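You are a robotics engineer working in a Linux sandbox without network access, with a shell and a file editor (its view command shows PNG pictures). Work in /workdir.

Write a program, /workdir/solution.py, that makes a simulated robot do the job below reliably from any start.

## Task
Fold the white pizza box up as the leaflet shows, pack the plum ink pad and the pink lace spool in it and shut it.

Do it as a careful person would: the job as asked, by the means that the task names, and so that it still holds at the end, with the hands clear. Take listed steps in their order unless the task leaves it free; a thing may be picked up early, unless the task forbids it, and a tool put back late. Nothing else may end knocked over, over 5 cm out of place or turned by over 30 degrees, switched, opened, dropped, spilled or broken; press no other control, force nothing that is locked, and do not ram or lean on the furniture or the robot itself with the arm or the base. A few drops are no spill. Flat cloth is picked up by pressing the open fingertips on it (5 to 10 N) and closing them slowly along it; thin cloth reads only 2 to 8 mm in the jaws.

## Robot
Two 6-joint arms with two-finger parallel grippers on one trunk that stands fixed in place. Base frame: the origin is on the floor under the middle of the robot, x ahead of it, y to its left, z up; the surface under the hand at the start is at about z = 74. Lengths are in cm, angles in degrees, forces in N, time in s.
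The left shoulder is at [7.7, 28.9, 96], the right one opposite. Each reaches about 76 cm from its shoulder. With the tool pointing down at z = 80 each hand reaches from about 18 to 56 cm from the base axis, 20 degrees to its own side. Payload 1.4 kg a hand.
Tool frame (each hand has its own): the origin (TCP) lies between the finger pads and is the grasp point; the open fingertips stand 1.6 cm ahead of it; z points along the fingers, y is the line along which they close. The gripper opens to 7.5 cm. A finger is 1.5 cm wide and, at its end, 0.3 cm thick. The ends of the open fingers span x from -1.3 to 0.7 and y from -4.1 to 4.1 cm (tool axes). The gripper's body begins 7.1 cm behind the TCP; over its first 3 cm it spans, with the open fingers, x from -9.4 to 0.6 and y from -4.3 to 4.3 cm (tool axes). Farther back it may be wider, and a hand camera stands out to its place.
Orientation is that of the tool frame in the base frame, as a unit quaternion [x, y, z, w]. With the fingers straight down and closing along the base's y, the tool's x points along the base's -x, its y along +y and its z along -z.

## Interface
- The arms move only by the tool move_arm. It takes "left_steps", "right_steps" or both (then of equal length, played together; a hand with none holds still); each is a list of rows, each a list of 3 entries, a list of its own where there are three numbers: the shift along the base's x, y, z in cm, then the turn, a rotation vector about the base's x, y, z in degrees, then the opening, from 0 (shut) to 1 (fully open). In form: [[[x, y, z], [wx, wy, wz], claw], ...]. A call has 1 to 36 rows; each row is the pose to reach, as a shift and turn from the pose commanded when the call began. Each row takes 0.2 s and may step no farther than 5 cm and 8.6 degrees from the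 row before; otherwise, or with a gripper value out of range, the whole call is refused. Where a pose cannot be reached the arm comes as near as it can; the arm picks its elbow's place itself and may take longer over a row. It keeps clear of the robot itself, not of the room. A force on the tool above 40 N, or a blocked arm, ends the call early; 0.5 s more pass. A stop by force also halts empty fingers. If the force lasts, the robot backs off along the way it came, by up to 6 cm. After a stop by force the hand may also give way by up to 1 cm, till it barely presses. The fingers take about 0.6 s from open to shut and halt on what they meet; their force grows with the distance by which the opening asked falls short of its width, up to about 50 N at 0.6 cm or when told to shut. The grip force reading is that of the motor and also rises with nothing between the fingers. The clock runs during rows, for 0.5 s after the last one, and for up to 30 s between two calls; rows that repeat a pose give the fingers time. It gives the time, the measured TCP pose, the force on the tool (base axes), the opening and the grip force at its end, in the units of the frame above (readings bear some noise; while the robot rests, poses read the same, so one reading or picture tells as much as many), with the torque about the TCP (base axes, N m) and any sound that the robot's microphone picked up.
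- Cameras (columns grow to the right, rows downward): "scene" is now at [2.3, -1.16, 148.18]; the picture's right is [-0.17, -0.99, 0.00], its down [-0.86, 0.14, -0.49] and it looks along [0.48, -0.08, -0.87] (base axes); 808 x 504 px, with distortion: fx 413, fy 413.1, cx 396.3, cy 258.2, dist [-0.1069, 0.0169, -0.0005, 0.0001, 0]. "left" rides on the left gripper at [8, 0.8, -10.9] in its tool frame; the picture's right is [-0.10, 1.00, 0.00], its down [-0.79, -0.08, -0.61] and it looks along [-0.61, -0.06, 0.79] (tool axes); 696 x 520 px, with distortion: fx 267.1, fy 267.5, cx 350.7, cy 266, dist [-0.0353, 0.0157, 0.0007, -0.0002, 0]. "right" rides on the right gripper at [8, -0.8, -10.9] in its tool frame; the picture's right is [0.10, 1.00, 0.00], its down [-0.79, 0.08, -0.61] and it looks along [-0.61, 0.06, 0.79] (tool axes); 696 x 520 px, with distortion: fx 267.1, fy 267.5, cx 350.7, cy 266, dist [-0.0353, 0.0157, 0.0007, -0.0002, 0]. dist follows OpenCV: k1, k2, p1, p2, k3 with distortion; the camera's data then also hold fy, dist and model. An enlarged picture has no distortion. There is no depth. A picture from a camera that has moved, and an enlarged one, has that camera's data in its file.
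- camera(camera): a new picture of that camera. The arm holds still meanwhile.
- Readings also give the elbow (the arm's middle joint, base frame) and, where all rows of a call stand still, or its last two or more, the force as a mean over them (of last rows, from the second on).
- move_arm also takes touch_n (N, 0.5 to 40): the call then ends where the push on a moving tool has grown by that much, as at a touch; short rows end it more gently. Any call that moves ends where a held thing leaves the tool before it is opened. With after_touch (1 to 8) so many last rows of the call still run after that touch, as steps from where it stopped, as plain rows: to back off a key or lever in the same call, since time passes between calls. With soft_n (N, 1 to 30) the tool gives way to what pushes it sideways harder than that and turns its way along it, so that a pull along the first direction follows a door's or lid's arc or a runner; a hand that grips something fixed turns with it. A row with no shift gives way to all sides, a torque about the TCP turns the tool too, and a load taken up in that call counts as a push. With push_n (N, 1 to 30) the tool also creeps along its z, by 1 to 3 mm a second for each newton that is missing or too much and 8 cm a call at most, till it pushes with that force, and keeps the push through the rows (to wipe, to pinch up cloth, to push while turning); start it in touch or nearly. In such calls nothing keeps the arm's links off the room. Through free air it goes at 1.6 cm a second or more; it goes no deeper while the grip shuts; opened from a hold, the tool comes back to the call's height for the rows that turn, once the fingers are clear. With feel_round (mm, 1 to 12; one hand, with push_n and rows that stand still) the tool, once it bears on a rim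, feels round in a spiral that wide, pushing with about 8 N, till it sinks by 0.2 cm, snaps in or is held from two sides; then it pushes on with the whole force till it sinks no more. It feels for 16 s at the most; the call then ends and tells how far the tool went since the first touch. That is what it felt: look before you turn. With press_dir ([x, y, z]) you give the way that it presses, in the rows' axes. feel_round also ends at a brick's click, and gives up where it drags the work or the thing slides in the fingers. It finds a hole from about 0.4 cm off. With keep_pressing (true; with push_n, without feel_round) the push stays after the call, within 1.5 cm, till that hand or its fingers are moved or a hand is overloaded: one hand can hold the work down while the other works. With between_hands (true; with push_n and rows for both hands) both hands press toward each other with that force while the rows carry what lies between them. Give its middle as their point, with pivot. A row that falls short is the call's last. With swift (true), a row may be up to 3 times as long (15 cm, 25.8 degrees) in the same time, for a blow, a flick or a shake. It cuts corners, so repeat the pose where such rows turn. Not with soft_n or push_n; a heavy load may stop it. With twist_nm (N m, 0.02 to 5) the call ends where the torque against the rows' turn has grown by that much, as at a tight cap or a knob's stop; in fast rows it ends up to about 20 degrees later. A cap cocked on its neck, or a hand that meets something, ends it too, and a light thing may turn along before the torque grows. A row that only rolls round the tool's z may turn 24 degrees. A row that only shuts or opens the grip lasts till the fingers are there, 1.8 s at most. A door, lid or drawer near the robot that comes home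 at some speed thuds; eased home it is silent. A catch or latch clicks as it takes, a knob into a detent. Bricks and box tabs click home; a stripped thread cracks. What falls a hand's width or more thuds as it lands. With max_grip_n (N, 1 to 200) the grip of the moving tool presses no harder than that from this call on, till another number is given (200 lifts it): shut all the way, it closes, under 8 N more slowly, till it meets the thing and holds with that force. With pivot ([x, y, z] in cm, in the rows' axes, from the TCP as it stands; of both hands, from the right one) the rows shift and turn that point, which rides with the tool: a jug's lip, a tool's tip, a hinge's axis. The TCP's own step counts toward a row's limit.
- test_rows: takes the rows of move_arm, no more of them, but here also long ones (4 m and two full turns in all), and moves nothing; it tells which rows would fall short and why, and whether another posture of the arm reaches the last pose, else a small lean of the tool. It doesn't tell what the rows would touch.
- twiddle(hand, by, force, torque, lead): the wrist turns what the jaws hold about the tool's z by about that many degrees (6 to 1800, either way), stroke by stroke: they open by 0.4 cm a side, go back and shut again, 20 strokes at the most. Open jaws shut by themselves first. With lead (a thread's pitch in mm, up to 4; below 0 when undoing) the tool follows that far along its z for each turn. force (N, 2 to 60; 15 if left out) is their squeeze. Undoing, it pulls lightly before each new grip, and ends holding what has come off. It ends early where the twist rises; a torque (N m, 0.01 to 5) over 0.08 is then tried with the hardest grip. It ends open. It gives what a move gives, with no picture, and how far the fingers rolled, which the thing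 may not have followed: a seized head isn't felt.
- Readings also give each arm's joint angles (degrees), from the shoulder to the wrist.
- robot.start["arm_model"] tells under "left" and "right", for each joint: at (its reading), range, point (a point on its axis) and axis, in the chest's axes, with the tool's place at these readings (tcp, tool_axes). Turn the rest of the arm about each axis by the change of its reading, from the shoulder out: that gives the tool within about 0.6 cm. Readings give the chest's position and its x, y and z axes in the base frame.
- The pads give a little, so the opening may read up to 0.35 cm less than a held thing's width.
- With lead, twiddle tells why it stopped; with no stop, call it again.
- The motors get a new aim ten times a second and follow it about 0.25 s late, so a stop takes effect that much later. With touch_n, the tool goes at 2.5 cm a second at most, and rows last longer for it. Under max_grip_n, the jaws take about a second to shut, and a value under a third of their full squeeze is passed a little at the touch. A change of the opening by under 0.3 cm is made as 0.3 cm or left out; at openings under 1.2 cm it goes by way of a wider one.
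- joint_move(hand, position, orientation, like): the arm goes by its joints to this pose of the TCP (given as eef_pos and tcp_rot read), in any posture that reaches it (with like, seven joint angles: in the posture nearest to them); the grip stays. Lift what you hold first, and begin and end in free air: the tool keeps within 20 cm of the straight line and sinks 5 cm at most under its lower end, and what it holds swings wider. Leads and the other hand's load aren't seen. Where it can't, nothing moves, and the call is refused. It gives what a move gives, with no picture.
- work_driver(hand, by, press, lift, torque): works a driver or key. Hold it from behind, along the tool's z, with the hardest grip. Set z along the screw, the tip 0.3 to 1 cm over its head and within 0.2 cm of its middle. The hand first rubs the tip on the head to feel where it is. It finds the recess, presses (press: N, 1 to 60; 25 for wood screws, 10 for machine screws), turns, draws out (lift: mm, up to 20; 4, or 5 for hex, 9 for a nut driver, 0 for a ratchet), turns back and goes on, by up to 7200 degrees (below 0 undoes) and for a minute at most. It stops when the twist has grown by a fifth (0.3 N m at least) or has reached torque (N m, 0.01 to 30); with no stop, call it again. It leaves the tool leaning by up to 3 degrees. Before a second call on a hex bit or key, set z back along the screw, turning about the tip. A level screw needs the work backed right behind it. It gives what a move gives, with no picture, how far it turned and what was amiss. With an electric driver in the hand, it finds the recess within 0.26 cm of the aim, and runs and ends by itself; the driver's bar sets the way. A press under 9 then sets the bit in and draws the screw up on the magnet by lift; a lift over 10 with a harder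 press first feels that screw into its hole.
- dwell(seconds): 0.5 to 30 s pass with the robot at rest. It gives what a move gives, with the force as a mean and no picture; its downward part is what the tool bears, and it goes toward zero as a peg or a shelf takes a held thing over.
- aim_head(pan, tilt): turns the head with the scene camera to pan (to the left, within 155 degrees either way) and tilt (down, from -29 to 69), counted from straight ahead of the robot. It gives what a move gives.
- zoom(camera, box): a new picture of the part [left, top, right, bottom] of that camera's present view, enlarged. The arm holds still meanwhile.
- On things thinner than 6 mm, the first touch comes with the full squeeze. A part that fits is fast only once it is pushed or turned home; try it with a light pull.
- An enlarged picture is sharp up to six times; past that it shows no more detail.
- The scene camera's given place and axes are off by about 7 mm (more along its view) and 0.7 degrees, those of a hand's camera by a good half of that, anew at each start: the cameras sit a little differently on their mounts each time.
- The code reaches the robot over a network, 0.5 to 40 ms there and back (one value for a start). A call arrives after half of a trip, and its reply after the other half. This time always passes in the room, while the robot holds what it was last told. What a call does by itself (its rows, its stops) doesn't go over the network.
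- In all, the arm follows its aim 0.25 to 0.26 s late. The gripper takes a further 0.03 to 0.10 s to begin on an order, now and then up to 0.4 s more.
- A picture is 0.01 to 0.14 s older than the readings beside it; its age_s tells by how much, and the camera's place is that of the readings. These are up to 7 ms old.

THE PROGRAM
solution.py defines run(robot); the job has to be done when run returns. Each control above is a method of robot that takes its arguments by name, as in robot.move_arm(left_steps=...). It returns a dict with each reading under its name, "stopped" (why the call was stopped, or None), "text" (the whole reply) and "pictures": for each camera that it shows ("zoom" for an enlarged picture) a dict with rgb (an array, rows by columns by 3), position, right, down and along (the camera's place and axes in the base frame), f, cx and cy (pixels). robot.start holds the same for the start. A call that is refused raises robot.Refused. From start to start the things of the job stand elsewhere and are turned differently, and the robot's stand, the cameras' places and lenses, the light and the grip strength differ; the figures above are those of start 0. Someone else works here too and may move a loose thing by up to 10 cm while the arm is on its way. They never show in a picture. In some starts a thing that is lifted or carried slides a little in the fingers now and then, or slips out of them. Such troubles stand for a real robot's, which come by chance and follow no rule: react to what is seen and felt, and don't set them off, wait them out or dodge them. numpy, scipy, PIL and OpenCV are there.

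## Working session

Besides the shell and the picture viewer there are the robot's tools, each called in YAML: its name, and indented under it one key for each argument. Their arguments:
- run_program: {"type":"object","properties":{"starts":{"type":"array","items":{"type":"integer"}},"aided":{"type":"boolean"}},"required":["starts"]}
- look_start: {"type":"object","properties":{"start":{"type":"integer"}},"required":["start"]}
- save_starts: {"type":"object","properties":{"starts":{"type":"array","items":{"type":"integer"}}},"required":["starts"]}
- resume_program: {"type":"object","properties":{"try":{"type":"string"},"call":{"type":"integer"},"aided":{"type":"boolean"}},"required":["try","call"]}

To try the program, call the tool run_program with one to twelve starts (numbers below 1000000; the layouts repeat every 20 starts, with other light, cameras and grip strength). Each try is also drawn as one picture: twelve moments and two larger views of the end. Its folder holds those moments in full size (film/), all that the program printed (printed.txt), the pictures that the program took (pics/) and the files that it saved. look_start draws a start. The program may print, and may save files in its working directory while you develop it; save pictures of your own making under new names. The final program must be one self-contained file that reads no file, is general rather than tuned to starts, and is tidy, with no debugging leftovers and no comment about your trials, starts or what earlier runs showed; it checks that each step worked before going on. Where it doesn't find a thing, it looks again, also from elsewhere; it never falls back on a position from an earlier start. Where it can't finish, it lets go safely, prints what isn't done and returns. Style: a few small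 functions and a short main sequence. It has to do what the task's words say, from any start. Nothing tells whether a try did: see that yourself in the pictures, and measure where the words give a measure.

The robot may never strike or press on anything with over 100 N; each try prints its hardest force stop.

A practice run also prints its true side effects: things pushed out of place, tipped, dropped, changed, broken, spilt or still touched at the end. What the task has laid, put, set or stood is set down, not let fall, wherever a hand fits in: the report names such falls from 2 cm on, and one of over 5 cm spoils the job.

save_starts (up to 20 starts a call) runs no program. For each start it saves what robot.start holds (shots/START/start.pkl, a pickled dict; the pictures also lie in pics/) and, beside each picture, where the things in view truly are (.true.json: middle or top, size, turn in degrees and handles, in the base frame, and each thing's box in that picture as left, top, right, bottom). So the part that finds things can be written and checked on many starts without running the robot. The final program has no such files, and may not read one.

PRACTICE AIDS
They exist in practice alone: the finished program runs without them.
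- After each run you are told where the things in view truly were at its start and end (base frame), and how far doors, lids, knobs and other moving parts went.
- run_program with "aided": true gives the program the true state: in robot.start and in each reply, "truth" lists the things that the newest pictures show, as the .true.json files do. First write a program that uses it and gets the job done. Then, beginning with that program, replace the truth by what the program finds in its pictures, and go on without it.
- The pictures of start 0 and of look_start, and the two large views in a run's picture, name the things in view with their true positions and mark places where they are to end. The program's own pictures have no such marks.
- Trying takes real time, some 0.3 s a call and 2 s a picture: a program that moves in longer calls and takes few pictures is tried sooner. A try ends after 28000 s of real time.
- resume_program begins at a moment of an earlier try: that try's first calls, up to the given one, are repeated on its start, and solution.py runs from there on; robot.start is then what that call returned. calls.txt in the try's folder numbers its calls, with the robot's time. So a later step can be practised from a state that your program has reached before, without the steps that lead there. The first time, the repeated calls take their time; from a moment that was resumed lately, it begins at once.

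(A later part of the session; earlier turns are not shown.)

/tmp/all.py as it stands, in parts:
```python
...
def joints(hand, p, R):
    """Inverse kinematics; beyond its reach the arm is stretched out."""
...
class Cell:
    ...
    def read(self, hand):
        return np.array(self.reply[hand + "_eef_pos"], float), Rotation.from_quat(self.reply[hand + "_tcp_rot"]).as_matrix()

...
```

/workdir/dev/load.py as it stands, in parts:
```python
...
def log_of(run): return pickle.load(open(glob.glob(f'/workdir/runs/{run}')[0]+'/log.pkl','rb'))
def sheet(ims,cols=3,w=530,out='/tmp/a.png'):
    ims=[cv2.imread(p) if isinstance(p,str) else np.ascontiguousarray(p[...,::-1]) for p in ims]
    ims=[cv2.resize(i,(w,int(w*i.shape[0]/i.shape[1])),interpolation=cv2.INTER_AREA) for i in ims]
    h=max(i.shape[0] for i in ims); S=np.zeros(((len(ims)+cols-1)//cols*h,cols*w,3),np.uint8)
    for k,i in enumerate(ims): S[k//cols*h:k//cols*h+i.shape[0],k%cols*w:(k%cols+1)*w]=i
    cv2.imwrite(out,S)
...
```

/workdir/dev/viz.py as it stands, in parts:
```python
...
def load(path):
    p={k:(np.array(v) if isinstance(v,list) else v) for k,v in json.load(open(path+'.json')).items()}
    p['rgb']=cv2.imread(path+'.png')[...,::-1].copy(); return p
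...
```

```bash
cd /workdir && cat src/e_folding.py
```

```text
# ---------------------------------------------------------------- the tray

def hold_down(cell, hand, u, v, lean, force, tilt=0, azimuth=90):
    """Pins the blank to the table with the shut fingers."""
    R, depth = attitude(azimuth * SIGN[hand], lean, tilt), 0.1
    cell.go(hand, cell.swing(hand, cell.way((u, v, 9), R)))
    cell.make_sure()
    cell.go(hand, [cell.way((u, v, w), R) for w in (1.2, 0.6, CARD - depth, CARD - depth)])
    for _ in range(4):
        cell.hold = Hold(hand, cell.way((u, v, CARD - depth), R, force=force))
        cell.go(hand, [cell.hold.way], cm=0.4)
        lack = cell.feel(hand, TIP)[1][2] - force[2]
        if abs(lack) < 2.5:
            break
        depth += np.clip(lack / 30, -0.25, 0.25)


def let_go(cell):
    hand, way = cell.hold
    lifted = [way._replace(p=way.p + w * UP, force=np.zeros(3)) for w in (0.1, 1, 9)]
    cell.go(hand, lifted[:2], cm=0.5)
    cell.hold = None
    cell.go(hand, lifted[2:])
    cell.park(hand)


def stop_holding(cell):
    cell.park(OTHER[cell.hold.hand])
    let_go(cell)


def lift_edge(cell, hand, hinge, outward, edge, azimuth, lean, pushes, top):
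    """Presses a finger's pad against a cut edge, which lies so far out from a crease and so high, and swings it up."""
    R, finger = facing(azimuth, lean, 5, outward)
    length, flat = math.hypot(*edge), edge[1] < 1

    def at(angle, out=0.1, up=0.0, push=0.0, down=0.0):
        c, n = cs(angle + math.degrees(math.atan2(edge[1], edge[0])))
        along, across = c * outward + n * UP, c * UP - n * outward
        bending = np.interp(angle, (0, 13, 40), (0, 29, 41)) / length if push else 0
        point = hinge + (length + out) * along + (up - edge[1] + 0.5 * (not flat)) * UP
        return cell.way(point, R, 6, finger, bending * across - push * along - flat * down * UP)

    cell.go(hand, cell.swing(hand, at(0, 0.9, 8)) + [at(0, 0.9, 1)])
    if flat:
        cell.touch(hand, at(0, 0.9))
    cell.go(hand, [at(0, 0.9, 0.5), at(0, 0.8, 0.2), at(0, 0.7, down=4)], cm=0.6)
    cell.go(hand, [at(0, push=newton, down=4) for newton in np.linspace(1, pushes[0], 7)], cm=1)
    cell.go(hand, [at(top * share, push=np.interp(share, (0, 1), pushes)) for share in np.linspace(0, 1, 19) ** 1.3], cm=2)
    cell.wait(3)
    holder, pin = cell.hold
    cell.move({hand: [at(top, 0, push=pushes[1] / 2), at(top, 0), at(top - 15, 0.5), at(top - 25, 2.5, 1), at(top - 25, 2.5, 7)],
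               holder: [pin._replace(force=share * pin.force) for share in (0.9, 0.7, 0.4)]}, cm=2)


def side_hand(s):
    return "left" if s > 0 else "right"


def crease_side(cell, s, attempt):
    """Pins a side and swings the rest of the blank up by its opposite edge, which leaves the side raised a little."""
    hand, (c, n) = side_hand(-s), cs(max(cell.angles[SIDE[-s]], 0))
    hold_down(cell, side_hand(s), 9.7 * s, -4, 36, (-3 * s, 0, -14), tilt=10)
    lift_edge(cell, hand, (8.65 * s, -4, 0), -s * X, (17.3 + 4.8 * c, 4.8 * n), 90 * SIGN[hand], 38, (9.5 + attempt, 8.5 + attempt), 44 + 2 * s)
    stop_holding(cell)
    cell.look(SIDE[-s], **{SIDE[s]: 16})


def beside(cell, s, out, w, opening, push=0.0, tilt=0.0):
    """The inner fingertip of a side's hand, so far out from that side's foot and so high."""
    hand = side_hand(s)
    R, finger = facing(90 * SIGN[hand], 38, tilt, s * X)
    return cell.way((s * (8.9 + out), 0.3 * SIGN[hand], w), R, opening, -finger, (-s * push, 0, 0))


def under_edge(cell, s, angle, out=0.0, up=0.0, push=0.0):
    """The fingertip below a side's edge, as far below as the table lets it at the start."""
    c, n = cs(angle)
    below = min(4.8 * cs(cell.angles[SIDE[s]])[1] - 0.15, 1.6)
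    return beside(cell, s, 4.8 * c + 0.14 * n + 0.3 * below + out, 4.8 * n - below + up, np.interp(angle, (30, 80), (0, 3)), push)


def bend_side(cell, s, attempt):
    """Bends a creased side till a fingertip fits well under it."""
    hand, start, at = side_hand(s), cell.angles[SIDE[s]], partial(under_edge, cell, s)
    hold_down(cell, OTHER[hand], -1.6 * s, 0, 38, (5 * s, 0, -19), tilt=10)
    cell.go(hand, cell.swing(hand, at(start, 0.9, 7)) + [at(start, 0.9, 2.5)])
    cell.go(hand, [at(start, 0.9), at(start, push=3), *(at(angle, push=9.5 + attempt) for angle in np.linspace(start + 4, 62, 8))], cm=1)
    cell.wait(4)
    cell.go(hand, [at(52, push=3), at(38), at(28, 1), at(28, 1, 7)], cm=1)
    stop_holding(cell)
    cell.look(**{SIDE[s]: 50 if s > 0 else 30})


def raise_side(cell, s, attempt):
    """Pushes a side over, well beyond upright, so that it springs back to upright."""
    hand, start, top, at = side_hand(s), cell.angles[SIDE[s]], 153.5 + 2 * attempt, partial(under_edge, cell, s)

    def on_face(angle):
        c, n = np.array(cs(angle - 2)) * (np.interp(angle, (115, 145), (3.2, 3.9)) - 0.15 * attempt)
        return beside(cell, s, c, 0.14 + n, 3, tilt=np.interp(angle, (92, 135), (0, 14)))

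    hold_down(cell, OTHER[hand], -4 * s, 0, 38, (2.5 * s, 0, -19), tilt=10)
    cell.go(hand, cell.swing(hand, beside(cell, s, 5.6, 9, 0)) + [beside(cell, s, 5.6, 2.5, 0)])
    cell.go(hand, [beside(cell, s, 5.5, 0.6, 0), at(start, 0.7), *(at(angle, push=min(1 + (angle - start) / 6, 5)) for angle in np.linspace(start, 90, 9))], cm=1)
    for _ in range(22):    # the arm is too soft to follow the arc blindly
        tip, force = cell.feel(hand, on_face(90).tip)
        u, _, w = (tip - cell.box[0]) @ cell.box[1]
        angle = math.degrees(math.atan2(w - 0.14, s * u - 8.9)) + 2
        if angle > top - 1.5 or np.linalg.norm(force) > 21:
            break
        force = cell.box[1] @ (force @ cell.box[1][:, 0], 0, min(force[2], 0))
        cell.go(hand, [on_face(min(angle + np.interp(angle, (125, 140), (12, 5)), top))._replace(force=force)], cm=0.6)
    cell.wait(8)
    cell.go(hand, [on_face(angle) for angle in np.linspace(top - 12, 90, 5)] + [at(84, 0.8, 0.7), at(84, 0.8, 6)], cm=1.5)
    stop_holding(cell)
    cell.look(**{SIDE[s]: 92, ear_name(s, "left"): -30, ear_name(s, "right"): -30})
    if cell.angles[SIDE[s]] < 66:    # the finger has passed over it, so it may lie lower than it looks
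        cell.angles[SIDE[s]] = 14


def ear_name(s, hand):
    return f"{SIDE[s]} {'front' if hand == 'left' else 'back'} ear"


def fold_ear(cell, s, hand, attempt):
    """Grips an ear from above and twists it in."""
    t, wall, now = SIGN[hand], cell.angles[SIDE[s]], cell.angles[ear_name(s, hand)]
    start, top = max(now, 0 if s > 0 else 22), 153 + attempt
    reach, aside = cs(now - start)    # an ear that stands out backward is drawn in by the closing fingers

    def at(angle, opening=0.0, up=0.0, loose=0.0):
        along, across = (np.array([-s * n, t * c, 0]) for c, n in (cs(angle), cs(angle + 90)))
        azimuth = math.degrees(math.atan2(along[1], along[0]))
        R, out = (attitude(azimuth, 20), 5.1 - 0.5 * loose) if s > 0 else (attitude(azimuth + 180), 3.6 - loose * max(4.6 - 5 * reach, 1.3))
        side = cell.box[0] + cell.box[1] @ (8.65 * s, 7.58 * t, 0), cell.box[1] @ turn(-s * (1.5 + loose * (wall - 91.5)) * Y)
        return way_in(side, (2.4 + up) * UP + out * along + loose * 3 * aside * across, R, opening)

    hold_down(cell, OTHER[hand], 0, -16.5 * t, 30, (0, 0, -8))
    cell.go(hand, cell.swing(hand, at(start, 7, 6, 1)) + [at(start, 7, 0, 1)])
    cell.go(hand, [at(start, 2 + 5 * share, 0, share) for share in (0.9, 0.75, 0.6, 0.4, 0.2, 0, 0)], max_grip_n=200)
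    cell.go(hand, [at(start)] * 2, max_grip_n=20)
    cell.go(hand, [at(angle) for angle in np.linspace(start, top, 19)], deg=8)
    cell.wait(6)
    cell.go(hand, [at(angle) for angle in np.linspace(top, 93, 8)] + [at(93, 2.5)] * 4 + [at(93, 2.5, 6)], deg=8)
    stop_holding(cell)
    cell.look(SIDE[s], **{ear_name(s, hand): 91})


def before_front(cell, v, w, opening, tilt, side, force=(0, 0), u=-1, lean=17):
    """The left hand across the front wall, with its outer (1) or inner (-1) fingertip at v, w."""
    R, outer = facing(180, lean, tilt, Y)
    return cell.way((u, v, w), R, opening, side * outer, (0, *force))


def outside_front(front, r):
    """The point (v, w) on the front wall's outside that lies r from its foot."""
    c, n = cs(front)
    return 7.9 + r * c + CARD / 2 * n, CARD / 2 + r * n - CARD / 2 * c


def lift_front(cell, attempt):
    hold_down(cell, "right", 0, -4.5, 38, (0, 4, -16))
    lift_edge(cell, "left", (0, 13.2, 0), Y, (4.75, 0), 180, 25, (14.5 + attempt, 9 + attempt), 46 + 2 * attempt)
    stop_holding(cell)
    cell.look(inner=20)


def raise_front(cell, attempt):
    """Slides a finger under the lifted edge and on under the front wall, and stands that up."""
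    def at(v, w, tilt=62, force=(0, 0)):
        return before_front(cell, v, w, 6, tilt, 1, force, lean=12)

    def rising(front, share=1.0):
        r, moment = np.interp(front, (8, 35), (6.0, 4.1)), np.interp(front, (0, 13, 40, 90), (0, 25, 35, 40))
        force = share * moment / r * np.array(cs(front + 90 + np.interp(front, (25, 45), (25, 5))))
        return at(*outside_front(front, r), np.interp(front, (25, 80), (62, 45)), force)

    hold_down(cell, "right", -0.5, -1, 36, (0, 5, -17), -24, 140)
    cell.go("left", cell.swing("left", at(20, 8)) + [at(20, 1.7)])
    cell.go("left", [at(20, -0.5)] * 2, cm=0.6)
    clear = cell.feel("left", at(20, 0).tip)[0][2] - TABLE + 0.25 - 0.05 * attempt    # pushed along on the table, the fingertip would jam
    cell.go("left", [at(20, clear + 0.1), at(17, clear), at(14.1, clear, force=(-2, 0))], cm=1)
    cell.go("left", [rising(front) for front in np.linspace(5, 92, 18)], cm=1)
    cell.wait(7)
    cell.go("left", [rising(80, 0.4), rising(60, 0), rising(40, 0), at(17, 6, 55), at(21, 11, 45)], cm=1.2)
    stop_holding(cell)
    cell.look("inner", front=48)


def roll_front(cell, attempt):
    """One finger backs the front wall, the other sweeps the inner wall over and down, and the palm presses its tabs home."""
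    def at(v, w, opening, tilt, force=(0, 0), u=-4.5, part=HEEL):
        R, outer = facing(180, np.interp(tilt, (10, 50), (-25, -5)), tilt, Y)
        return cell.way((u, v, w), R, opening, outer, (0, *force), part)

    def press(inward, *stops):
        cell.go("left", [at(8.04, w, opening, 0, (-inward, -down), 6.3, PALM) for w, opening, down in stops for _ in range(4)], cm=0.6)

    sweep = ((3.3, 4.7, 62, (-10, -4)), (3.3, 4.5, 45, (-8, -7)), (3.3, 4.1, 30, (-7, -8)), (3.3, 3.7, 15, (-7, -8)),
             (3.2, 3.4, 0, (-7, -8)), (2.7, 3.3, 0, (-7, -8)), (2.2, 3.0, 0, (-7, -8)))
    hold_down(cell, "right", -1.5, -3.5, 36, (0, 4, -15), -24, 140)
    cell.go("left", cell.swing("left", at(22, 8, 4, 56)) + [at(20, 2.2, 4, 62)], max_grip_n=200)
    cell.go("left", [at(15.5, 2.2, 4, 62, (-1, 0)), at(12, 2.9, 4.4, 62, (-4, 0)), at(9.5, 3.3, 4.7, 62, (-6, -1))], cm=0.8)
    for _ in range(4):    # till its creases have softened, the wall shoves the ears in and jams on them
        cell.go("left", [at(8.04, *stop) for stop in sweep for _ in range(2)], cm=0.8, deg=5)
        if cell.miss("left", at(8.04, *sweep[-1])) < 1.4:
            break
        cell.wait(3)
        cell.go("left", [at(8.6, *stop[:3], (-2, 0)) for stop in sweep[-2::-1]], cm=1.2)
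    else:
        raise Stopped("the inner wall does not go over")
    with suppress(Stopped):    # a stop by force only ends a press; working the jaws under it lets the creases give
        press(6, (5.3, 2.7, 12), (5.15, 2.7, 20), (5.05, 2.7, 27))
        press(8, (5.05, 3.5, 27), (5.05, 3.5, 27), (5.05, 2.3, 27), (5.05, 2.3, 27), (5.3, 2.6, 5))
    press(1, (5.3, 2.6, 4))
    let_go(cell)
    for hardest in (24, 27, 30, 33):
        with suppress(Stopped):
            press(1, (5.4, 2.2, 1), (5.5, 1.6, 0), (5.5, 0.85, 0), (5.5, 0.85, 0))
            gap = 0.85 if cell.width("left") < 0.92 else 0.3    # squeeze harder if the tabs stick on the floor short of their slots
            press(1, (5.5, gap, 0), (5.5, gap, 0), (5.3, gap, 9), (5.15, gap, 16), (5.05, gap, hardest), (5.05, gap, hardest), (5.05, 1.3, hardest))
            for opening in (0.7, 1.3, 0.88, 1.3):
                if not cell.clicks:
                    press(3, (5, opening, hardest + 2), (5, opening, hardest + 2))
            if cell.clicks:
                press(1, (5.05, 1.8, 27), (5.05, 1.8, 27), (5.3, 1.8, 6))
        if cell.clicks:
            break
    cell.go("left", [at(8.4, *stop) for stop in ((2.1, 2, 0), (2.2, 3.5, 3), (2.4, 5, 6), (2.8, 6, 10), (4.5, 6, 20), (7, 6, 25), (12, 6, 25))], cm=1.5)
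    cell.park("left")
    cell.angles.update(top=85, inner=95, far=90, near=90)
    cell.look(front=90)


def drag(cell, place):
    """Slides the blank over the table under two fingertips, which trail behind the wrists."""
    start = place_of(cell.box)
    x, _, yaw = (start + place) / 2
    spots = {hand: (np.clip(39 - x + v * cs(yaw)[1], -6, 6), v) for hand, v in (("left", 5.5), ("right", -15.5))}

    def spot(hand, place):
        return np.array([*place[:2], 0]) + turn(place[2] * UP) @ (*spots[hand], 0)

    def at(hand, share, w, pull=0.0, push=0.0):
        shift = spot(hand, place) - spot(hand, start)
        ahead = shift / max(np.linalg.norm(shift), 1.0)
        R = turn(13 * np.cross(UP, ahead)) @ attitude(115 * SIGN[hand], 16)
        return way_in(WORLD, spot(hand, start + share * (place - start)) + w * UP, R, force=pull * ahead - push * UP)

    shortest, longest = sorted(np.linalg.norm(spot(hand, place) - spot(hand, start)) for hand in HANDS)
    if shortest < 0.4 * longest:    # it does not turn about a fingertip that stands still, so this is only the first half of a detour
        place = (start + place) / 2 + [0, 4 if start[1] < 5 else -4, 0]
    cell.move({hand: cell.swing(hand, at(hand, 0, 9)) for hand in HANDS})
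    cell.make_sure()
    cell.move({hand: [at(hand, 0, 1)] for hand in HANDS})
    for hand in HANDS:
        cell.touch(hand, at(hand, 0, CARD))
    cell.move({hand: [at(hand, share, CARD, 6.5, 9) for share in (*np.linspace(0, 1, 11), 1)] + [at(hand, 1, CARD, 0, 4)]
               for hand in HANDS}, cm=1.2)
    cell.move({hand: [at(hand, 1, w) for w in (1, 9)] for hand in HANDS})
    cell.park(*HANDS)
    cell.box = box_at(*place)
    cell.look()


# ---------------------------------------------------------------- the lid

def on_wall(cell, opening=0.0, up=0.0, box=None):
    """The left hand astride the front wall or, till that is locked, astride the near side."""
    if not cell.clicks:
        R = turn((cell.angles["near"] - 90) * Y)
        return way_in(box or cell.box, (2.6 + up) * R[:, 2] - 8.65 * X, R @ attitude(90, 10), opening)
    depth = 1.3 if len(cell.items) == 2 else 2.4    # clear of what is packed
    return way_in(box or cell.box, (-1, 7.56, depth + up), attitude(180, 10), opening)


def pinch_wall(cell):
    if not cell.pinch:
        cell.go("left", cell.swing("left", on_wall(cell, 4, 8)))
        cell.make_sure()
        cell.go("left", [on_wall(cell, 4)] + [on_wall(cell)] * 5, max_grip_n=200)
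        if cell.clicks:
            cell.check_grip("left", "front wall", 0.95, 0.55)
    cell.pinch = on_wall(cell)
    cell.go("left", [cell.pinch])


def release_wall(cell):
    if cell.pinch:
        loose, cell.pinch = cell.pinch._replace(opening=3), None
        cell.go("left", [loose] * 3 + [loose._replace(p=loose.p + 8 * UP)])
        cell.park("left")
        cell.look()


def carry(cell, place):
    """Takes the box to a place by one of its walls, or drags it there till the near side stands."""
    if cell.angles["near"] < 75:
        return drag(cell, place)
    pinch_wall(cell)
    cell.go("left", [on_wall(cell, box=box_at(*stop)) for stop in np.linspace(place_of(cell.box), place, 6)[1:]], cm=1.5, deg=4)
    cell.box = box_at(*place)
    cell.pinch = on_wall(cell)
    if not cell.clicks or cell.look("back", "lid") > 1.5:
        release_wall(cell)


def behind(cell, v, w, tilt, opening=0.0, force=(0, 0), side=1):
    """The right hand lying flat behind the box, with its lower fingertip at v, w."""
    R, lower = facing(180, 12, tilt, -Y)
    return cell.way((0, v, w), R, opening, side * lower, (0, *force))


def outside_lid(back, lid, r, out):
    """The point (v, w) that lies r along the lid and out beyond its middle layer, and the lid's normal."""
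    (cb, nb), (c, n) = cs(back), cs(back + lid)
    return np.array([-7.9 - 4.8 * cb - r * c - out * n, 0.14 + 4.8 * nb + r * n - out * c]), np.array([n, c])


def raise_back(cell, attempt):
    """Tips the tray forward to get the right hand under the lid, and pushes the back wall upright."""
    def tipped(angle):
        R, edge = turn(-angle * X), np.array([0, 8.04, 0])
        return on_wall(cell, box=(cell.box[0] + cell.box[1] @ (edge - R @ edge), cell.box[1] @ R))

    def on_lid(back, lid, r, tilt=72, out=0.0, push=0.0, slide=0.0):
        point, normal = outside_lid(back, lid, r, 0.3 + out)
        return behind(cell, *point, tilt, force=push * normal + slide * normal[::-1] * [-1, 1])

    end = 16 if cell.angles["flap"] < 20 else 12.5
    pinch_wall(cell)
    cell.go("left", [tipped(angle) for angle in (5, 10, 15)], deg=3)
    cell.go("right", cell.swing("right", behind(cell, -38, 14, 65)) + [behind(cell, -36, 6.5, 72), behind(cell, -27.5, 6.5, 72)])
    cell.move({"left": [tipped(angle) for angle in (12, 8, 4, 0)], "right": [on_lid(12, 12, end), on_lid(15, 15, end)]}, cm=1.5, deg=3)
    cell.go("right", [on_lid(25, 20, end, push=1.5), on_lid(35, 25, end, push=1.5)], cm=2)
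    cell.go("right", [on_lid(back, 25, r, push=30 / (r + 4.5), slide=-1) for back, r in ((45, 10), (50, 7), (55, 4))], cm=2)
    cell.go("right", [on_lid(back, 25, 3.5, 65, push=4.5) for back in (64, 73, 82, 91)], cm=1)
    cell.wait(7)
    cell.go("right", [on_lid(back, 20, 3.5, 70) for back in (80, 65, 50)]
            + [on_lid(45, 20, 3.5, 70, 3), behind(cell, -32, 9, 65), cell.way((0, -34, 20), attitude(200, 20))], cm=2)
    cell.park("right")
    cell.look(back=43, lid=3)


def astride(cell, panel, angles, point, heading, flip, opening):
    """Fingers on both faces of a panel; the point and the fingers' heading are those on the flat blank."""
    R, t = folded({**cell.angles, **angles})[panel]
    along = np.array([*cs(heading), 0])
    return cell.way(R @ (*point, 0) + t, R @ np.column_stack([np.cross(flip * UP, along), flip * UP, along]), opening)


def fold_wing(cell, s, attempt):
    """Grips a wing from the lid's end and twists it in."""
    wing, back, lid = SIDE[s] + " wing", cell.angles["back"], cell.angles["lid"]
    start, r, heading = max(15, cell.angles[wing]), 2.9, 90 + 16 * s
    top = 156 if start < 60 else 160
    rest = 0.66 * (top - 14)

    def at(angle, opening=0.0, out=0.0, loose=0.0, share=1.0):
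        now = {"lid": lid + share * (60 - back - lid), wing: angle}
        way = astride(cell, wing, now, (s * (8.2 + r), -24.2) - out * np.array(cs(heading)), heading, s, opening)
        slack = r * (cs(angle)[1] - cs(cell.angles[wing])[1])
        return way._replace(p=way.p - loose * slack * cell.box[1] @ folded(cell.angles)["lid"][0][:, 2])

    pinch_wall(cell)
    cell.go("right", cell.swing("right", at(start, 7, 7, 1, 0)) + [at(start, 7, 0, 1, 0)])
    cell.go("right", [at(start, 7 * share, 0, share, 0) for share in (1, 0.75, 0.5, 0.25, 0, 0, 0)], max_grip_n=200)
    cell.go("right", [at(start + share * (top - start), share=share) for share in np.linspace(0, 1, 20)], deg=8)
    cell.wait(11)
    cell.go("right", [at(angle) for angle in np.linspace(top, rest, 9)] + [at(rest, 2.5)] * 4 + [at(rest, 2.5, 5.5)], deg=8)
    cell.park("right")
    cell.look("back", "lid", **{wing: 90})


def fold_flap(cell, attempt):
    """Bends the flap just so far that it stays springy: it holds the lid shut by pressing on the front wall."""
    start, top = np.array([cell.angles[name] for name in ("back", "lid", "flap")]), 105 + 5 * attempt
    bent, rest = np.array([40, 0, top]), np.array([start[0], 5, 0.66 * (top - 14)])

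    def at(angles, opening=0.0, out=0.0):
        return astride(cell, "flap", dict(zip(("back", "lid", "flap"), angles)), (1, -29.1 - out), 58, 1, opening)

    pinch_wall(cell)
    cell.go("right", cell.swing("right", at(start, 6, 4.5)) + [at(start, 6)] + [at(start)] * 5, max_grip_n=200)
    cell.go("right", [at(angles) for angles in np.linspace(start, bent, 19)], cm=2)
    cell.wait(7)
    cell.go("right", [at(angles) for angles in np.linspace(bent, rest, 9)] + [at(rest, 4)] * 4 + [at(rest, 4, 9)], cm=2)
    cell.park("right")
    cell.look("back", "lid", flap=60)


def shut(cell, attempt):
    """The right hand swings back wall and lid over; the left backs the tray, then tucks the flap in."""
    def backing(push=0.0, v=8.04, w=4.3, opening=1.0):
        return before_front(cell, v, w, opening, 65, 1, (-push, 0), 0, 12)

    def swinging(lid, push, down, back=90, out=0.0):
        """The upper fingertip on the lid and, where it can reach it, the lower one on the back wall."""
        (cb, nb), (c, n) = cs(back), cs(lid)
        tilt = math.degrees(math.acos(-(0.14 - 0.14 * c + 1.14 * n) / OPEN)) - lid + 90 - back
        lower = np.array([-7.9 - 3.66 * cb - 0.14 * nb, 0.14 + 3.66 * nb - 0.14 * cb])
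        hinge, normal = outside_lid(back, lid, 0, 0.3)
        behind_wall = (lower + OPEN * np.array(cs(72)) - hinge) @ normal / normal[0] if tilt > 72 else 0
        return behind(cell, lower[0] - behind_wall - out, lower[1], min(tilt, 72), OPEN, (push, -down))

    def tucking(lid, flap, out=0.0, push=0.0):
        R, t = folded({"back": 90, "lid": lid, "flap": flap})["flap"]
        _, v, w = R @ (0, -np.interp(flap, (60, 107), (30.1, 30.4)), -0.2) + t
        return backing(push, v + out, max(w, 5.5), 0)

    def give_up(why, lid, **angles):
        cell.move({"left": [backing(v=11, w=9), before_front(cell, 14, 12, 1, 40, 1)],
                   "right": [swinging(lid, 0, 0), swinging(lid / 2, 0, 0), swinging(lid / 2, 0, 0, 50, 1), behind(cell, -32, 6, 72, OPEN)]}, cm=1.5)
        cell.angles.update(back=50, lid=0.7 * lid, **angles)
        raise Stopped(why)

    release_wall(cell)
    back, lid, flap = min(cell.angles["back"], 80), np.clip(cell.angles["lid"], 2, 55), min(cell.angles["flap"], 65)
    cell.go("left", cell.swing("left", before_front(cell, 12, 9, 1, 40, 1, u=0, lean=12)))
    cell.make_sure()
    cell.go("right", cell.swing("right", behind(cell, -34, 12, 60, OPEN)))
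    cell.move({"left": [backing(v=10, w=3.5), backing(v=8.2)],
               "right": [behind(cell, -32, 5, 72, OPEN), behind(cell, -25, 2.8, 72, OPEN), swinging(lid, 0, 0, back, 1)]}, cm=2)
    shares = np.linspace(0, 1, 7)
    cell.move({"left": [backing(2.5 * share) for share in shares],
               "right": [swinging(max(lid, 13 * share), 2.5 * share, 1.2 * share, back + share * (90 - back)) for share in shares]})
    cell.go("right", [swinging(angle, 3, 2.5) for angle in np.linspace(max(lid, 18), 56, 9)], cm=0.5, deg=4)
    if np.linalg.norm(cell.feel("right", TIP)[1]) > 15:
        give_up("a wing has caught on its side wall", 35, **{side + " wing": 80 for side in SIDE.values()})
    ajar = 65 - 3 * min(attempt, 2)
    cell.go("right", [swinging(angle, 3, 2.5) for angle in (ajar / 2 + 28, ajar)], cm=0.5, deg=4)
    cell.move({"left": [backing(2), backing(), backing(v=9, opening=0), backing(v=11, w=6, opening=0), tucking(65, flap, 3.5), tucking(65, flap, 1)],
               "right": [swinging(ajar, 2, 3), swinging(ajar, 0, 3)]}, cm=1.2)
    cell.move({"left": [tucking(65, flap + (107 - flap) * share, push=5 * share) for share in shares],
               "right": [swinging(ajar, 5 * share, 2) for share in shares]})
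    lids = (68, 71, 74, 76, 78, 79, 79)
    cell.move({"left": [tucking(angle, 107, push=4) for angle in lids], "right": [swinging(angle + (angle - 65) / 7, 4, 5) for angle in lids]})
    if cell.miss("left", tucking(79, 107)) > 1.5 or np.linalg.norm(cell.feel("right", TIP)[1]) > 19:
        give_up("the flap has caught on the front wall", 62)
    cell.move({"left": [backing(2, 6.9, 5.6, 0), backing(0, 7.6, 5.8, 0), backing(0, 10, 6.5, 0), before_front(cell, 14, 12, 1, 40, 1)],
               "right": [swinging(81, 1, 5), swinging(81, -1, 6), swinging(81, 0, 6)]}, cm=1.5)
    cell.go("right", [swinging(angle, 1, down) for angle, down in ((83, 7), (86, 8), (89, 10), (92, 12), (92, 14))], cm=0.5, deg=4)
    cell.wait(8)
    cell.go("right", [behind(cell, -8.2, 3.8, 8, OPEN, (0, -8)), behind(cell, -8.5, 4.2, 8, OPEN), behind(cell, -9.3, 5, 8, OPEN),
                      behind(cell, -22, 16, 30, OPEN)], cm=1)
    cell.park(*HANDS)
    cell.wait(5)
    cell.look(back=88, lid=94, flap=85)
    if cell.angles["back"] < 70:    # it has sprung open, and was looked for too far from where it is
        cell.look(back=52, lid=54, flap=55)
```

```bash
cd /workdir && cat dev/debug.py | head -90; ls runs | tail -60 | tr '\n' ' '; ls runs/*/log.pkl | tail -40 | tr '\n' ' '
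```

```text
# ================================================================ DEV LAYER
import pickle, base64, zlib, time, signal
np.set_printoptions(precision=2, suppress=True, linewidth=200)
NAMES = {"left side": "far", "right side": "near", "left front ear": "far front ear", "right front ear": "near front ear", "left back ear": "far back ear", "right back ear": "near back ear", "front wall": "front", "wall top": "top", "inner wall": "inner", "back wall": "back", "lid": "lid", "lid flap": "flap", "left lid wing": "far wing", "right lid wing": "near wing"}
SHORT = lambda n: n if " " not in n else "".join(w[0] for w in n.split())
class DBG: calls = 0; log = []; marks = {}; told = {}; verbose = 0; lines = []; looks = []
def say(*a, level=0):
    s = re.sub(r"\[ +", "[", re.sub(" +", " ", " ".join(map(str, a))))
    DBG.lines.append(s)
    if level <= DBG.verbose: print(s)
def truth(cell):
    t = cell.reply.get("truth") or []
    return {x["name"].replace("white pizza box ", ""): x for x in (t["things"] if isinstance(t, dict) else t)}
def true_place(cell):
    b = truth(cell).get("white pizza box")
    return None if not b or "centre" not in b else np.array([*b["centre"][:2], (b["yaw"] + 360) % 360 - 180, b["tilt"]])
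def true_angles(cell):
    T = truth(cell); return {v: T[k]["now"] for k, v in NAMES.items() if k in T and "now" in T[k]}
_call = Cell.call
def call(self, control, **k):
    r = _call(self, control, **k); DBG.calls += 1
    A = true_angles(self); ch = {n: a for n, a in A.items() if abs(a - DBG.told.get(n, 0)) >= 1.5}; DBG.told.update(ch)
    import traceback
    where = "<".join(f.name for f in traceback.extract_stack()[::-1] if f.name not in ("call", "play", "move", "go", "<module>", "<lambda>", "run", "achieve", "try_step", "look_", "do_job", "experiment", "persist", "prepare", "touch_", "bear_") and "solution" in f.filename)[:26]
    DBG.log.append((DBG.calls, control, where, dict(self.aim), {a: b for a, b in r.items() if a not in ("pictures", "arm_model")}))
    heard = [l for l in r["text"].split("\n") if "heard" in l]
    if control == "move_arm":
        s = f"#{DBG.calls} {where}"
        for h in HANDS:
            if h + "_steps" in k and self.read(h)[0][2] < 90: s += f" {h[0].upper()}{self.box[1].T @ (self.model[h].tool(joints(h, *self.read(h)))[0] - self.box[0])}|{np.linalg.norm(r[h + '_wrist_force']):.0f} w{self.width(h):.1f}"
        say(s, true_place(self), *(f"{SHORT(n)}={a:.0f}" for n, a in ch.items()), *heard, level=2)
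    if r["stopped"] or "out of reach" in r["text"]: say(f"#{DBG.calls} {where} STOP", (r["stopped"] or "")[:110], [l[:150] for l in r["text"].split("\n") if "out of reach" in l], level=1 if "left the tool" in (r["stopped"] or "") else 0)
    return r
Cell.call = call
_fit = fit_box
_play = Cell.play
def play(self, rows, options):
    left = _play(self, rows, options)
    if DBG.lines and re.match(r"#\d+ (raise_side|lift_edge|hold_down)", DBG.lines[-1]):
        h = next(iter(rows[0])); DBG.lines[-1] += re.sub(" +", " ", f" F{np.round(self.box[1].T @ self.feel(h, TIP)[1], 1)}")
    return left
Cell.play = play
def fit_box(*a):
    out = _fit(*a); DBG.fit = out[2]; DBG.looks.append((DBG.calls, a[0].p, a[0].R, a[3:], out)); return out
_look = Cell.look
def look_(self, *free, **expected):
    try: return _look(self, *free, **expected)
    finally:
        A, tp = true_angles(self), true_place(self)
        say(f"#{DBG.calls} look", np.round(place_of(self.box), 1), "" if tp is None else np.round(place_of(self.box) - tp[:3], 1), f"fit {DBG.fit:.2f}", *(f"{SHORT(n)}={self.angles[n]:.0f}" + (f"/{A[n]:.0f}" if n in A else "") for n in (*free, *expected)), level=1)
Cell.look = look_
_touch = Cell.touch
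def touch_(self, hand, way):
    z = self.model[hand].x[2]; _touch(self, hand, way); say(f"touch {hand} {self.model[hand].x[2] - z:.2f}", level=1)
Cell.touch = touch_
def mark(cell, tag):
    d = {k: v for k, v in cell.__dict__.items() if k not in ("robot", "reply", "model", "eye", "items")}
    d.update(x={h: (m.x, 0) for h, m in cell.model.items()}, eye={**cell.eye.__dict__, "image": None}, items={n: p for n, (_, p) in cell.items.items()}, calls=DBG.calls, pinch=bool(cell.pinch), hold=None, in_hand=None)
    DBG.marks[tag] = zlib.compress(pickle.dumps(d)); say("MARK", tag, DBG.calls, level=1)
def restore(cell, blob):
    d = pickle.loads(zlib.decompress(blob))
    for h, (x, droop) in d.pop("x").items(): cell.model[h].x = x
    cell.eye = Camera.__new__(Camera); cell.eye.__dict__.update(d.pop("eye"), image=np.zeros((504, 808, 3), np.float32))
    cell.items = {n: (PAD if n == PAD.name else SPOOL, p) for n, p in d.pop("items").items()}
    DBG.calls = d.pop("calls"); cell.__dict__.update(d)
    cell.pinch = on_wall(cell) if d.get("pinch") or d.get("pinching") else None
    return cell
def flush():
    pickle.dump(DBG.marks, open("marks.pkl", "wb")); pickle.dump((DBG.log, DBG.looks), open("log.pkl", "wb")); open("trace.txt", "w").write("\n".join(DBG.lines))
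_Stopped_init = Stopped.__init__
def _stopped(self, *a): _Stopped_init(self, *a); say("Stopped:", str(a[0])[:60])
Stopped.__init__ = _stopped
_try_step = try_step
class Enough(Exception): pass
DBG.until = None
def try_step(cell, step, *a):
    n = DBG.calls
    why = _try_step(cell, step, *a)
    A = true_angles(cell)
    say(f"== {step.what} #{n}-{DBG.calls} at", np.round(place_of(cell.box)), *(f"{SHORT(k)}={cell.angles[k]:.0f}" + (f"/{A[k]:.0f}" if k in A else "") for k in dict.fromkeys("+".join(step.limits).split("+"))), "" if is_done(cell, step) else "NOT DONE")
    mark(cell, step.what if is_done(cell, step) else f"failed {DBG.calls}")
    if DBG.until and DBG.until in step.what and is_done(cell, step): raise Enough()
    return why
_persist = persist
def persist(cell, what, attempt):
    n = DBG.calls; _persist(cell, what, attempt); say(f"== {what} #{n}-{DBG.calls}", level=0 if "pack" in what or DBG.calls - n > 40 else 1); mark(cell, what)
    if DBG.until and DBG.until in what: raise Enough()
def run(robot):
123_start242 123_start244 123_start245 123_start246 123_start248 123_start250 123_start252 123_start255 123_start256 123_start257 124_start246 125_start246 126_start246 127_start258 127_start259 127_start260 127_start261 127_start262 127_start264 127_start266 127_start270 127_start272 127_start273 127_start276 127_start286 128_start4001 128_start4002 128_start4003 128_start4005 128_start4007 128_start4008 128_start4009 128_start4011 128_start4014 128_start4015 128_start4016 128_start4017 129_start4005 129_start4015 130_start4015 131_start4015 132_start4015 133_start4015 134_start4015 135_start245 135_start246 135_start250 135_start255 136_start7000 136_start7001 136_start7004 136_start7005 136_start7006 136_start7010 136_start7012 136_start7013 136_start7015 136_start7016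 136_start7018 136_start7019 runs/098_start50/log.pkl runs/098_start52/log.pkl runs/098_start66/log.pkl runs/099_start40/log.pkl runs/100_start40/log.pkl runs/101_start40/log.pkl runs/102_start50/log.pkl runs/103_start40/log.pkl runs/104_start40/log.pkl runs/105_start50/log.pkl runs/106_start40/log.pkl runs/107_start40/log.pkl runs/108_start40/log.pkl runs/109_start40/log.pkl runs/110_start50/log.pkl runs/111_start50/log.pkl runs/112_start40/log.pkl runs/113_start40/log.pkl runs/114_start50/log.pkl runs/115_start52/log.pkl runs/116_start50/log.pkl runs/117_start40/log.pkl runs/118_start52/log.pkl runs/119_start52/log.pkl runs/120_start52/log.pkl runs/121_start50/log.pkl runs/124_start246/log.pkl runs/125_start246/log.pkl runs/126_start246/log.pkl runs/129_start4005/log.pkl runs/129_start4015/log.pkl runs/130_start4015/log.pkl runs/131_start4015/log.pkl runs/132_start4015/log.pkl runs/133_start4015/log.pkl runs/134_start4015/log.pkl runs/135_start245/log.pkl runs/135_start246/log.pkl runs/135_start250/log.pkl runs/135_start255/log.pkl 
```

```bash
cd /workdir && python3 - <<'E'
exec(open('dev/load.py').read())
d='/workdir/runs/136_start7016/pics/'
sheet([d+f'{n}_zoom.png' for n in (537,540,542,559,567,603)])
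E
ls runs/136_start7016 runs/136_start7016/film
```

```text
runs/136_start7016:
calls.txt
film
film.png
pics
printed.txt
solution.py

runs/136_start7016/film:
00_0s.png
01_43s.png
02_79s.png
03_131s.png
04_190s.png
05_316s.png
06_453s.png
07_662s.png
08_778s.png
09_968s.png
10_1138s.png
11_1393s.png
```

View /tmp/a.png

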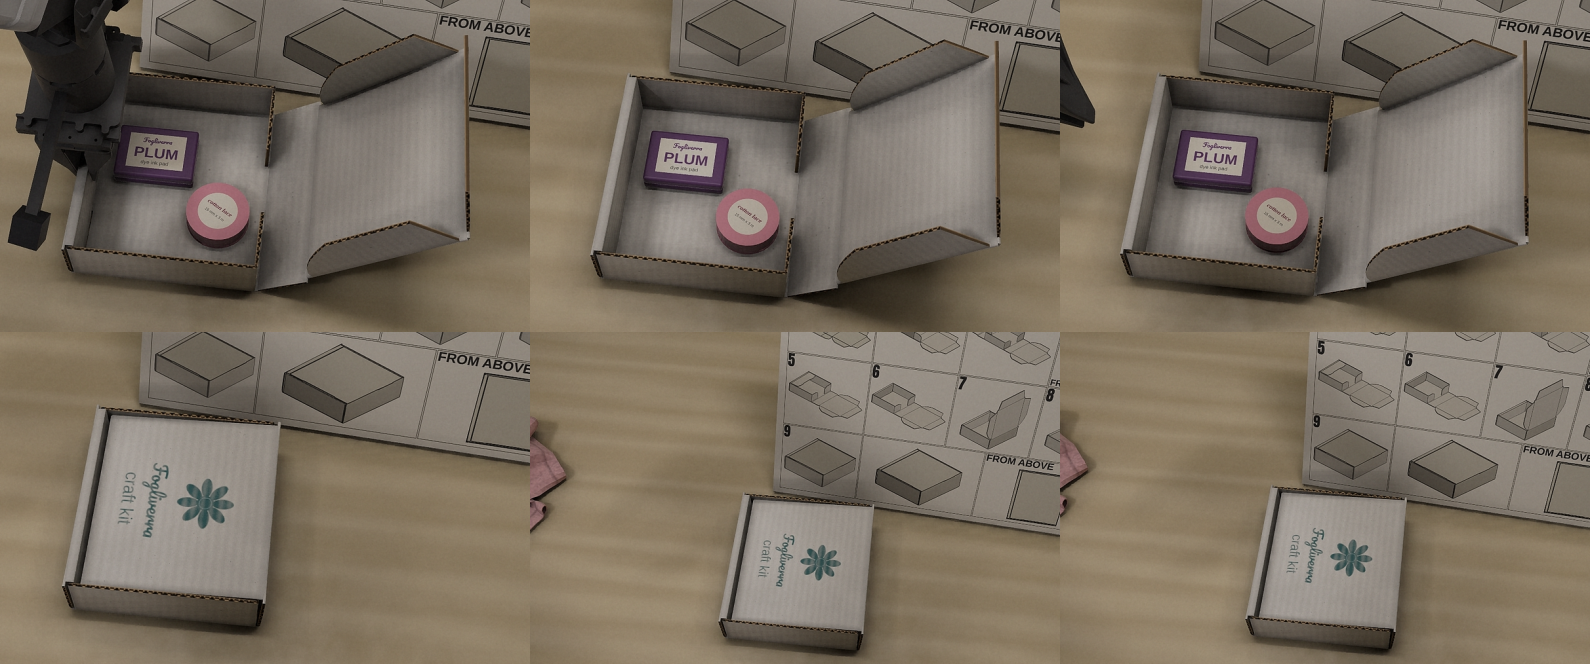

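```bash
cd /workdir && for r in 135_start245 135_start246 135_start250 135_start255 129_start4005 134_start4015; do echo $r; grep " shut" runs/$r/trace.txt | tail -9 | cut -c1-170; done; sed -n '90,140p' dev/debug.py; cat dev/x2.py dev/x3.py
```

```text
135_start245
#460 shut R[0.12 -5.62 7.15]|7 w7.5 [44.9 5.1 4. 0. ] lid=68
#461 shut L[0.3 10.16 10.37]|3 w0.0 R[0.16 -5.88 6.92]|3 w7.5 [44.9 5. 4. 0. ] lid=70
#462 shut L[0.22 7.47 9.64]|7 w0.0 R[0.09 -5.71 7.1 ]|9 w7.5 [44.8 5.2 4. 0. ] back=85 lid=74 flap=90
#463 shut L[0.1 8.01 6.43]|7 w0.0 R[0.08 -4.97 6.36]|10 w7.5 [44.9 5. 4. 0. ] back=87 lid=88
#464 shut L[-0.86 14.66 13.5 ]|2 w1.0 R[0.17 -5.16 5.99]|4 w7.5 [44.9 5. 4. 0. ] lid=92 flap=88
#465 shut R[0.05 -3.8 5.76]|14 w7.5 [44.8 5.8 4. 0. ] back=90
#467 shut [44.8 5.8 4. 0. ] back=88 lid=95 flap=83
== shut the lid #453-470 at [44. 6. 4.] back=88 lid=96/95 
MARK shut the lid 470
135_start246
#459 shut R[0.2 -5.69 7.25]|5 w7.5 [40.4 5.4 6. 0. ] lid=63
#460 shut L[0.12 10.18 10.4 ]|4 w0.0 R[0.27 -5.98 7.03]|4 w7.5 [40.5 5.2 6. 0. ] lid=65
#461 shut L[0.1 7.44 9.46]|6 w0.0 R[0.19 -5.71 7.2 ]|6 w7.5 [40.5 5.3 6. 0. ] flap=105
#462 shut L[0.12 7.95 6.24]|6 w0.0 R[0.23 -4.84 6.57]|10 w7.5 [40.5 5.3 6. 0. ] lid=79 flap=110
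#463 shut L[-0.94 14.58 13.54]|3 w1.0 R[0.3 -5.29 6.21]|3 w7.5 [40.5 5.3 6. 0. ] back=87 lid=87 flap=91
#464 shut R[0.52 -3.86 5.59]|8 w7.5 [40.8 6.1 2. 0. ] back=90 lid=92 flap=88
#466 shut [40.7 6.1 2. 0. ] back=88 lid=95 flap=85
== shut the lid #443-469 at [42. 6. 3.] back=88 lid=96/95 
MARK shut the lid 469
135_start250
#499 shut R[0.25 -5.72 7.14]|5 w7.5 [38.5 3.9 5. 0. ] lid=65
#500 shut L[0.18 10.3 10.62]|2 w0.0 R[0.33 -5.94 7. ]|2 w7.5 [38.6 3.7 5. 0. ]
#501 shut L[0.1 7.4 9.49]|6 w0.0 R[0.26 -5.68 7.24]|4 w7.5 [38.5 3.9 5. 0. ] flap=106
#502 shut L[0.13 7.98 6.2 ]|4 w0.0 R[0.29 -4.61 6.61]|10 w7.5 [38.6 4.1 5. 0. ] lid=79 flap=116
#503 shut L[-0.96 14.72 13.61]|4 w1.0 R[0.45 -5.04 6.22]|2 w7.5 [38.6 4.1 5. 0. ] back=87 lid=87 flap=91
#504 shut R[0.47 -3.97 5.67]|13 w7.5 [38.7 4.6 5. 0. ] back=90 lid=92 flap=88
#506 shut [38.7 4.6 5. 0. ] back=88 lid=95 flap=85
== shut the lid #483-509 at [38. 5. 5.] back=88/88 lid=95/95 
MARK shut the lid 509
135_start255
#423 shut R[0.12 -5.62 7.28]|7 w7.5 [44. 5.5 1. 0. ] lid=64
#424 shut L[0.25 10.13 10.42]|4 w0.0 R[0.12 -5.94 6.93]|2 w7.5 [44.1 5.3 1. 0. ] lid=67
#425 shut L[0.18 7.35 9.49]|5 w0.0 R[0.12 -5.68 7.21]|7 w7.5 [44.1 5.4 1. 0. ] flap=105
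#426 shut L[0.2 7.9 6.19]|4 w0.0 R[0.07 -4.77 6.6 ]|8 w7.5 [44.1 5.4 1. 0. ] lid=79 flap=110
#427 shut L[-0.76 14.63 13.47]|2 w1.0 R[0.05 -5.35 5.99]|4 w7.5 [44.1 5.4 1. 0. ] back=87 lid=89 flap=90
#428 shut R[-0.1 -4.6 5.63]|17 w7.5 [44.1 5.4 1. 0. ] back=90 lid=92
#430 shut [44.1 5.5 1. 0. ] back=88 lid=95 flap=85
== shut the lid #416-433 at [43. 6. 1.] back=88 lid=94/95 
MARK shut the lid 433
129_start4005
#415 shut R[0.09 -5.62 7.23]|8 w7.5 [44.5 5.7 6. 0. ] lid=66
#416 shut L[0.15 10.31 10.52]|2 w0.0 R[0.14 -5.83 7.1 ]|2 w7.5 [44.5 5.6 6. 0. ]
#417 shut L[0.15 7.43 9.43]|6 w0.0 R[0.16 -5.57 7.38]|5 w7.5 [44.5 5.7 6. 0. ] flap=105
#418 shut L[0.15 8. 6.01]|6 w0.0 R[0.1 -4.66 6.62]|10 w7.5 [44.5 5.7 6. 0. ] lid=81 flap=110
#419 shut L[-0.94 14.65 13.48]|3 w1.0 R[0.15 -5.14 6.1 ]|4 w7.5 [44.5 5.7 6. 0. ] back=87 lid=90 flap=89
#420 shut R[0. -4.47 5.81]|17 w7.5 [44.5 5.8 6. 0. ] back=91 lid=92
#422 shut [44.5 5.8 6. 0. ] back=88 lid=95 flap=85
== shut the lid #408-425 at [45. 6. 7.] back=88 lid=95/95 
MARK shut the lid 425
134_start4015
def run(robot):
    import resource; resource.setrlimit(resource.RLIMIT_CPU, (1500, 1500))
    DBG.calls = 0; DBG.log = []; DBG.marks = {}; DBG.told = {}; DBG.lines = []; DBG.looks = []
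    cell = Cell(robot); t = time.time()
    if STATE: restore(cell, base64.b64decode(STATE))
    try: experiment(cell)
    except (Unfinished, Stopped, Enough) as why: say("ENDED:", why)
    finally: say(f"calls {DBG.calls} real {time.time() - t:.0f}s"); flush()
def experiment(cell):
    DBG.verbose = 0
    do_job(cell)
def experiment(cell):
    DBG.verbose=-1
    try: prepare(cell); do_job(cell); print("ALL DONE", DBG.calls)
    except Unfinished as why: withdraw(cell); print("UNFINISHED", why, DBG.calls)
```

```bash
cd /workdir && ls runs/136_start7016/pics | sort -n | tail -50 | tr '\n' ' '; python3 - <<'E'
exec(open('dev/load.py').read())
for run,n in (('135_start245',465),('135_start246',464),('135_start250',504),('135_start255',428),('129_start4005',420)):
    log,_=log_of(run)
    L={l[0]:l for l in log}
    for k in (n-1,n,n+1):
        r=L[k][4]; aim=L[k][3]['right']
        p=np.array(r['right_eef_pos']); R=Rotation.from_quat(r['right_tcp_rot']).as_matrix()
        q=joints('right',p,R); qa=joints('right',*aim)
        print(run,k,L[k][1],round(r['t']-L[k-1][4]['t'],1),r['right_wrist_force'],r['right_moment'],np.round(q),np.round(qa-q,1))
E
```

```text
499_zoom.json 499_zoom.png 500_zoom.json 500_zoom.png 502_left.json 502_left.png 511_zoom.json 511_zoom.png 512_zoom.json 512_zoom.png 513_zoom.json 513_zoom.png 514_zoom.json 514_zoom.png 515_zoom.json 515_zoom.png 517_right.json 517_right.png 526_zoom.json 526_zoom.png 527_zoom.json 527_zoom.png 528_zoom.json 528_zoom.png 529_zoom.json 529_zoom.png 530_zoom.json 530_zoom.png 533_zoom.json 533_zoom.png 537_zoom.json 537_zoom.png 540_zoom.json 540_zoom.png 542_zoom.json 542_zoom.png 559_zoom.json 559_zoom.png 567_zoom.json 567_zoom.png 574_zoom.json 574_zoom.png 581_zoom.json 581_zoom.png 589_zoom.json 589_zoom.png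 596_zoom.json 596_zoom.png 603_zoom.json 603_zoom.png 135_start245 464 move_arm 2.3 [3.4, 1.7, 0.7] [0.05, -0.04, -0.03] [32. 50. 76. 35. 82. 32.] [ 0.4 -0.3  0.3 -2.  -2.9  1.3]
135_start245 465 move_arm 1.5 [-3.0, -5.9, 12.0] [0.55, 0.12, 0.06] [36. 56. 65. 45. 88. 33.] [-3.5 -5.4 11.6 -9.5 -6.2 -1.4]
135_start245 466 dwell 8.6 [-1.0, -4.9, 13.0] [0.59, 0.05, 0.03] [36. 56. 65. 45. 88. 33.] [0.2 0.8 0.7 0.2 1.6 0.2]
135_start246 463 move_arm 2.4 [0.9, -0.3, 3.2] [0.04, -0.04, -0.03] [33. 44. 86. 33. 79. 32.] [ 0.3 -0.1  0.4 -2.5 -3.2  1.3]
135_start246 464 move_arm 1.5 [1.1, -0.4, 8.4] [0.32, -0.01, 0.03] [37. 49. 77. 41. 87. 34.] [-3.7 -5.  10.  -8.  -7.2 -1.5]
135_start246 465 dwell 8.5 [0.6, -2.9, 8.3] [0.31, 0.04, 0.03] [37. 49. 77. 41. 87. 34.] [0.1 0.7 0.3 0.7 1.  0. ]
135_start250 503 move_arm 2.3 [1.6, 0.3, 1.1] [0.12, 0.0, 0.0] [33. 40. 94. 31. 80. 34.] [ 0.3 -0.3  0.3 -2.  -2.7  1.3]
135_start250 504 move_arm 1.6 [-2.4, -6.4, 11.0] [0.49, -0.04, 0.05] [37. 44. 86. 39. 89. 36.] [-3.9 -4.4  8.9 -7.8 -7.6 -1.6]
135_start250 505 dwell 8.5 [-1.1, -4.8, 9.8] [0.46, -0.07, 0.02] [37. 45. 86. 39. 89. 36.] [ 0.1  0.7  0.3 -0.2  0.5  0.2]
135_start255 427 move_arm 2.3 [3.3, 1.6, 2.6] [0.04, 0.0, -0.03] [33. 46. 83. 30. 82. 34.] [ 0.4  0.1 -0.5 -1.7 -2.8  0.9]
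135_start255 428 move_arm 1.6 [-3.8, -7.5, 14.3] [0.48, 0.0, 0.06] [36. 52. 71. 42. 90. 34.] [ -3.2  -5.6  11.7 -11.1  -7.3  -1. ]
135_start255 429 dwell 8.5 [0.5, -5.7, 14.4] [0.43, 0.06, 0.05] [36. 52. 71. 42. 90. 34.] [ 0.4  1.2 -0.2  0.2  0.3  0.6]
129_start4005 419 move_arm 2.3 [1.3, 1.4, 3.2] [0.04, 0.0, -0.04] [33. 51. 75. 36. 81. 31.] [ 0.5  0.  -0.2 -1.4 -2.7  1.1]
129_start4005 420 move_arm 1.5 [-3.1, -8.4, 14.9] [0.62, 0.06, 0.08] [36. 57. 62. 48. 89. 31.] [ -3.3  -5.5  12.2 -11.1  -7.4  -0.8]
129_start4005 421 dwell 8.5 [-1.5, -7.2, 15.5] [0.54, 0.1, 0.05] [36. 57. 62. 48. 89. 31.] [ 0.4  0.7  1.4 -1.4  0.4  0.7]
```

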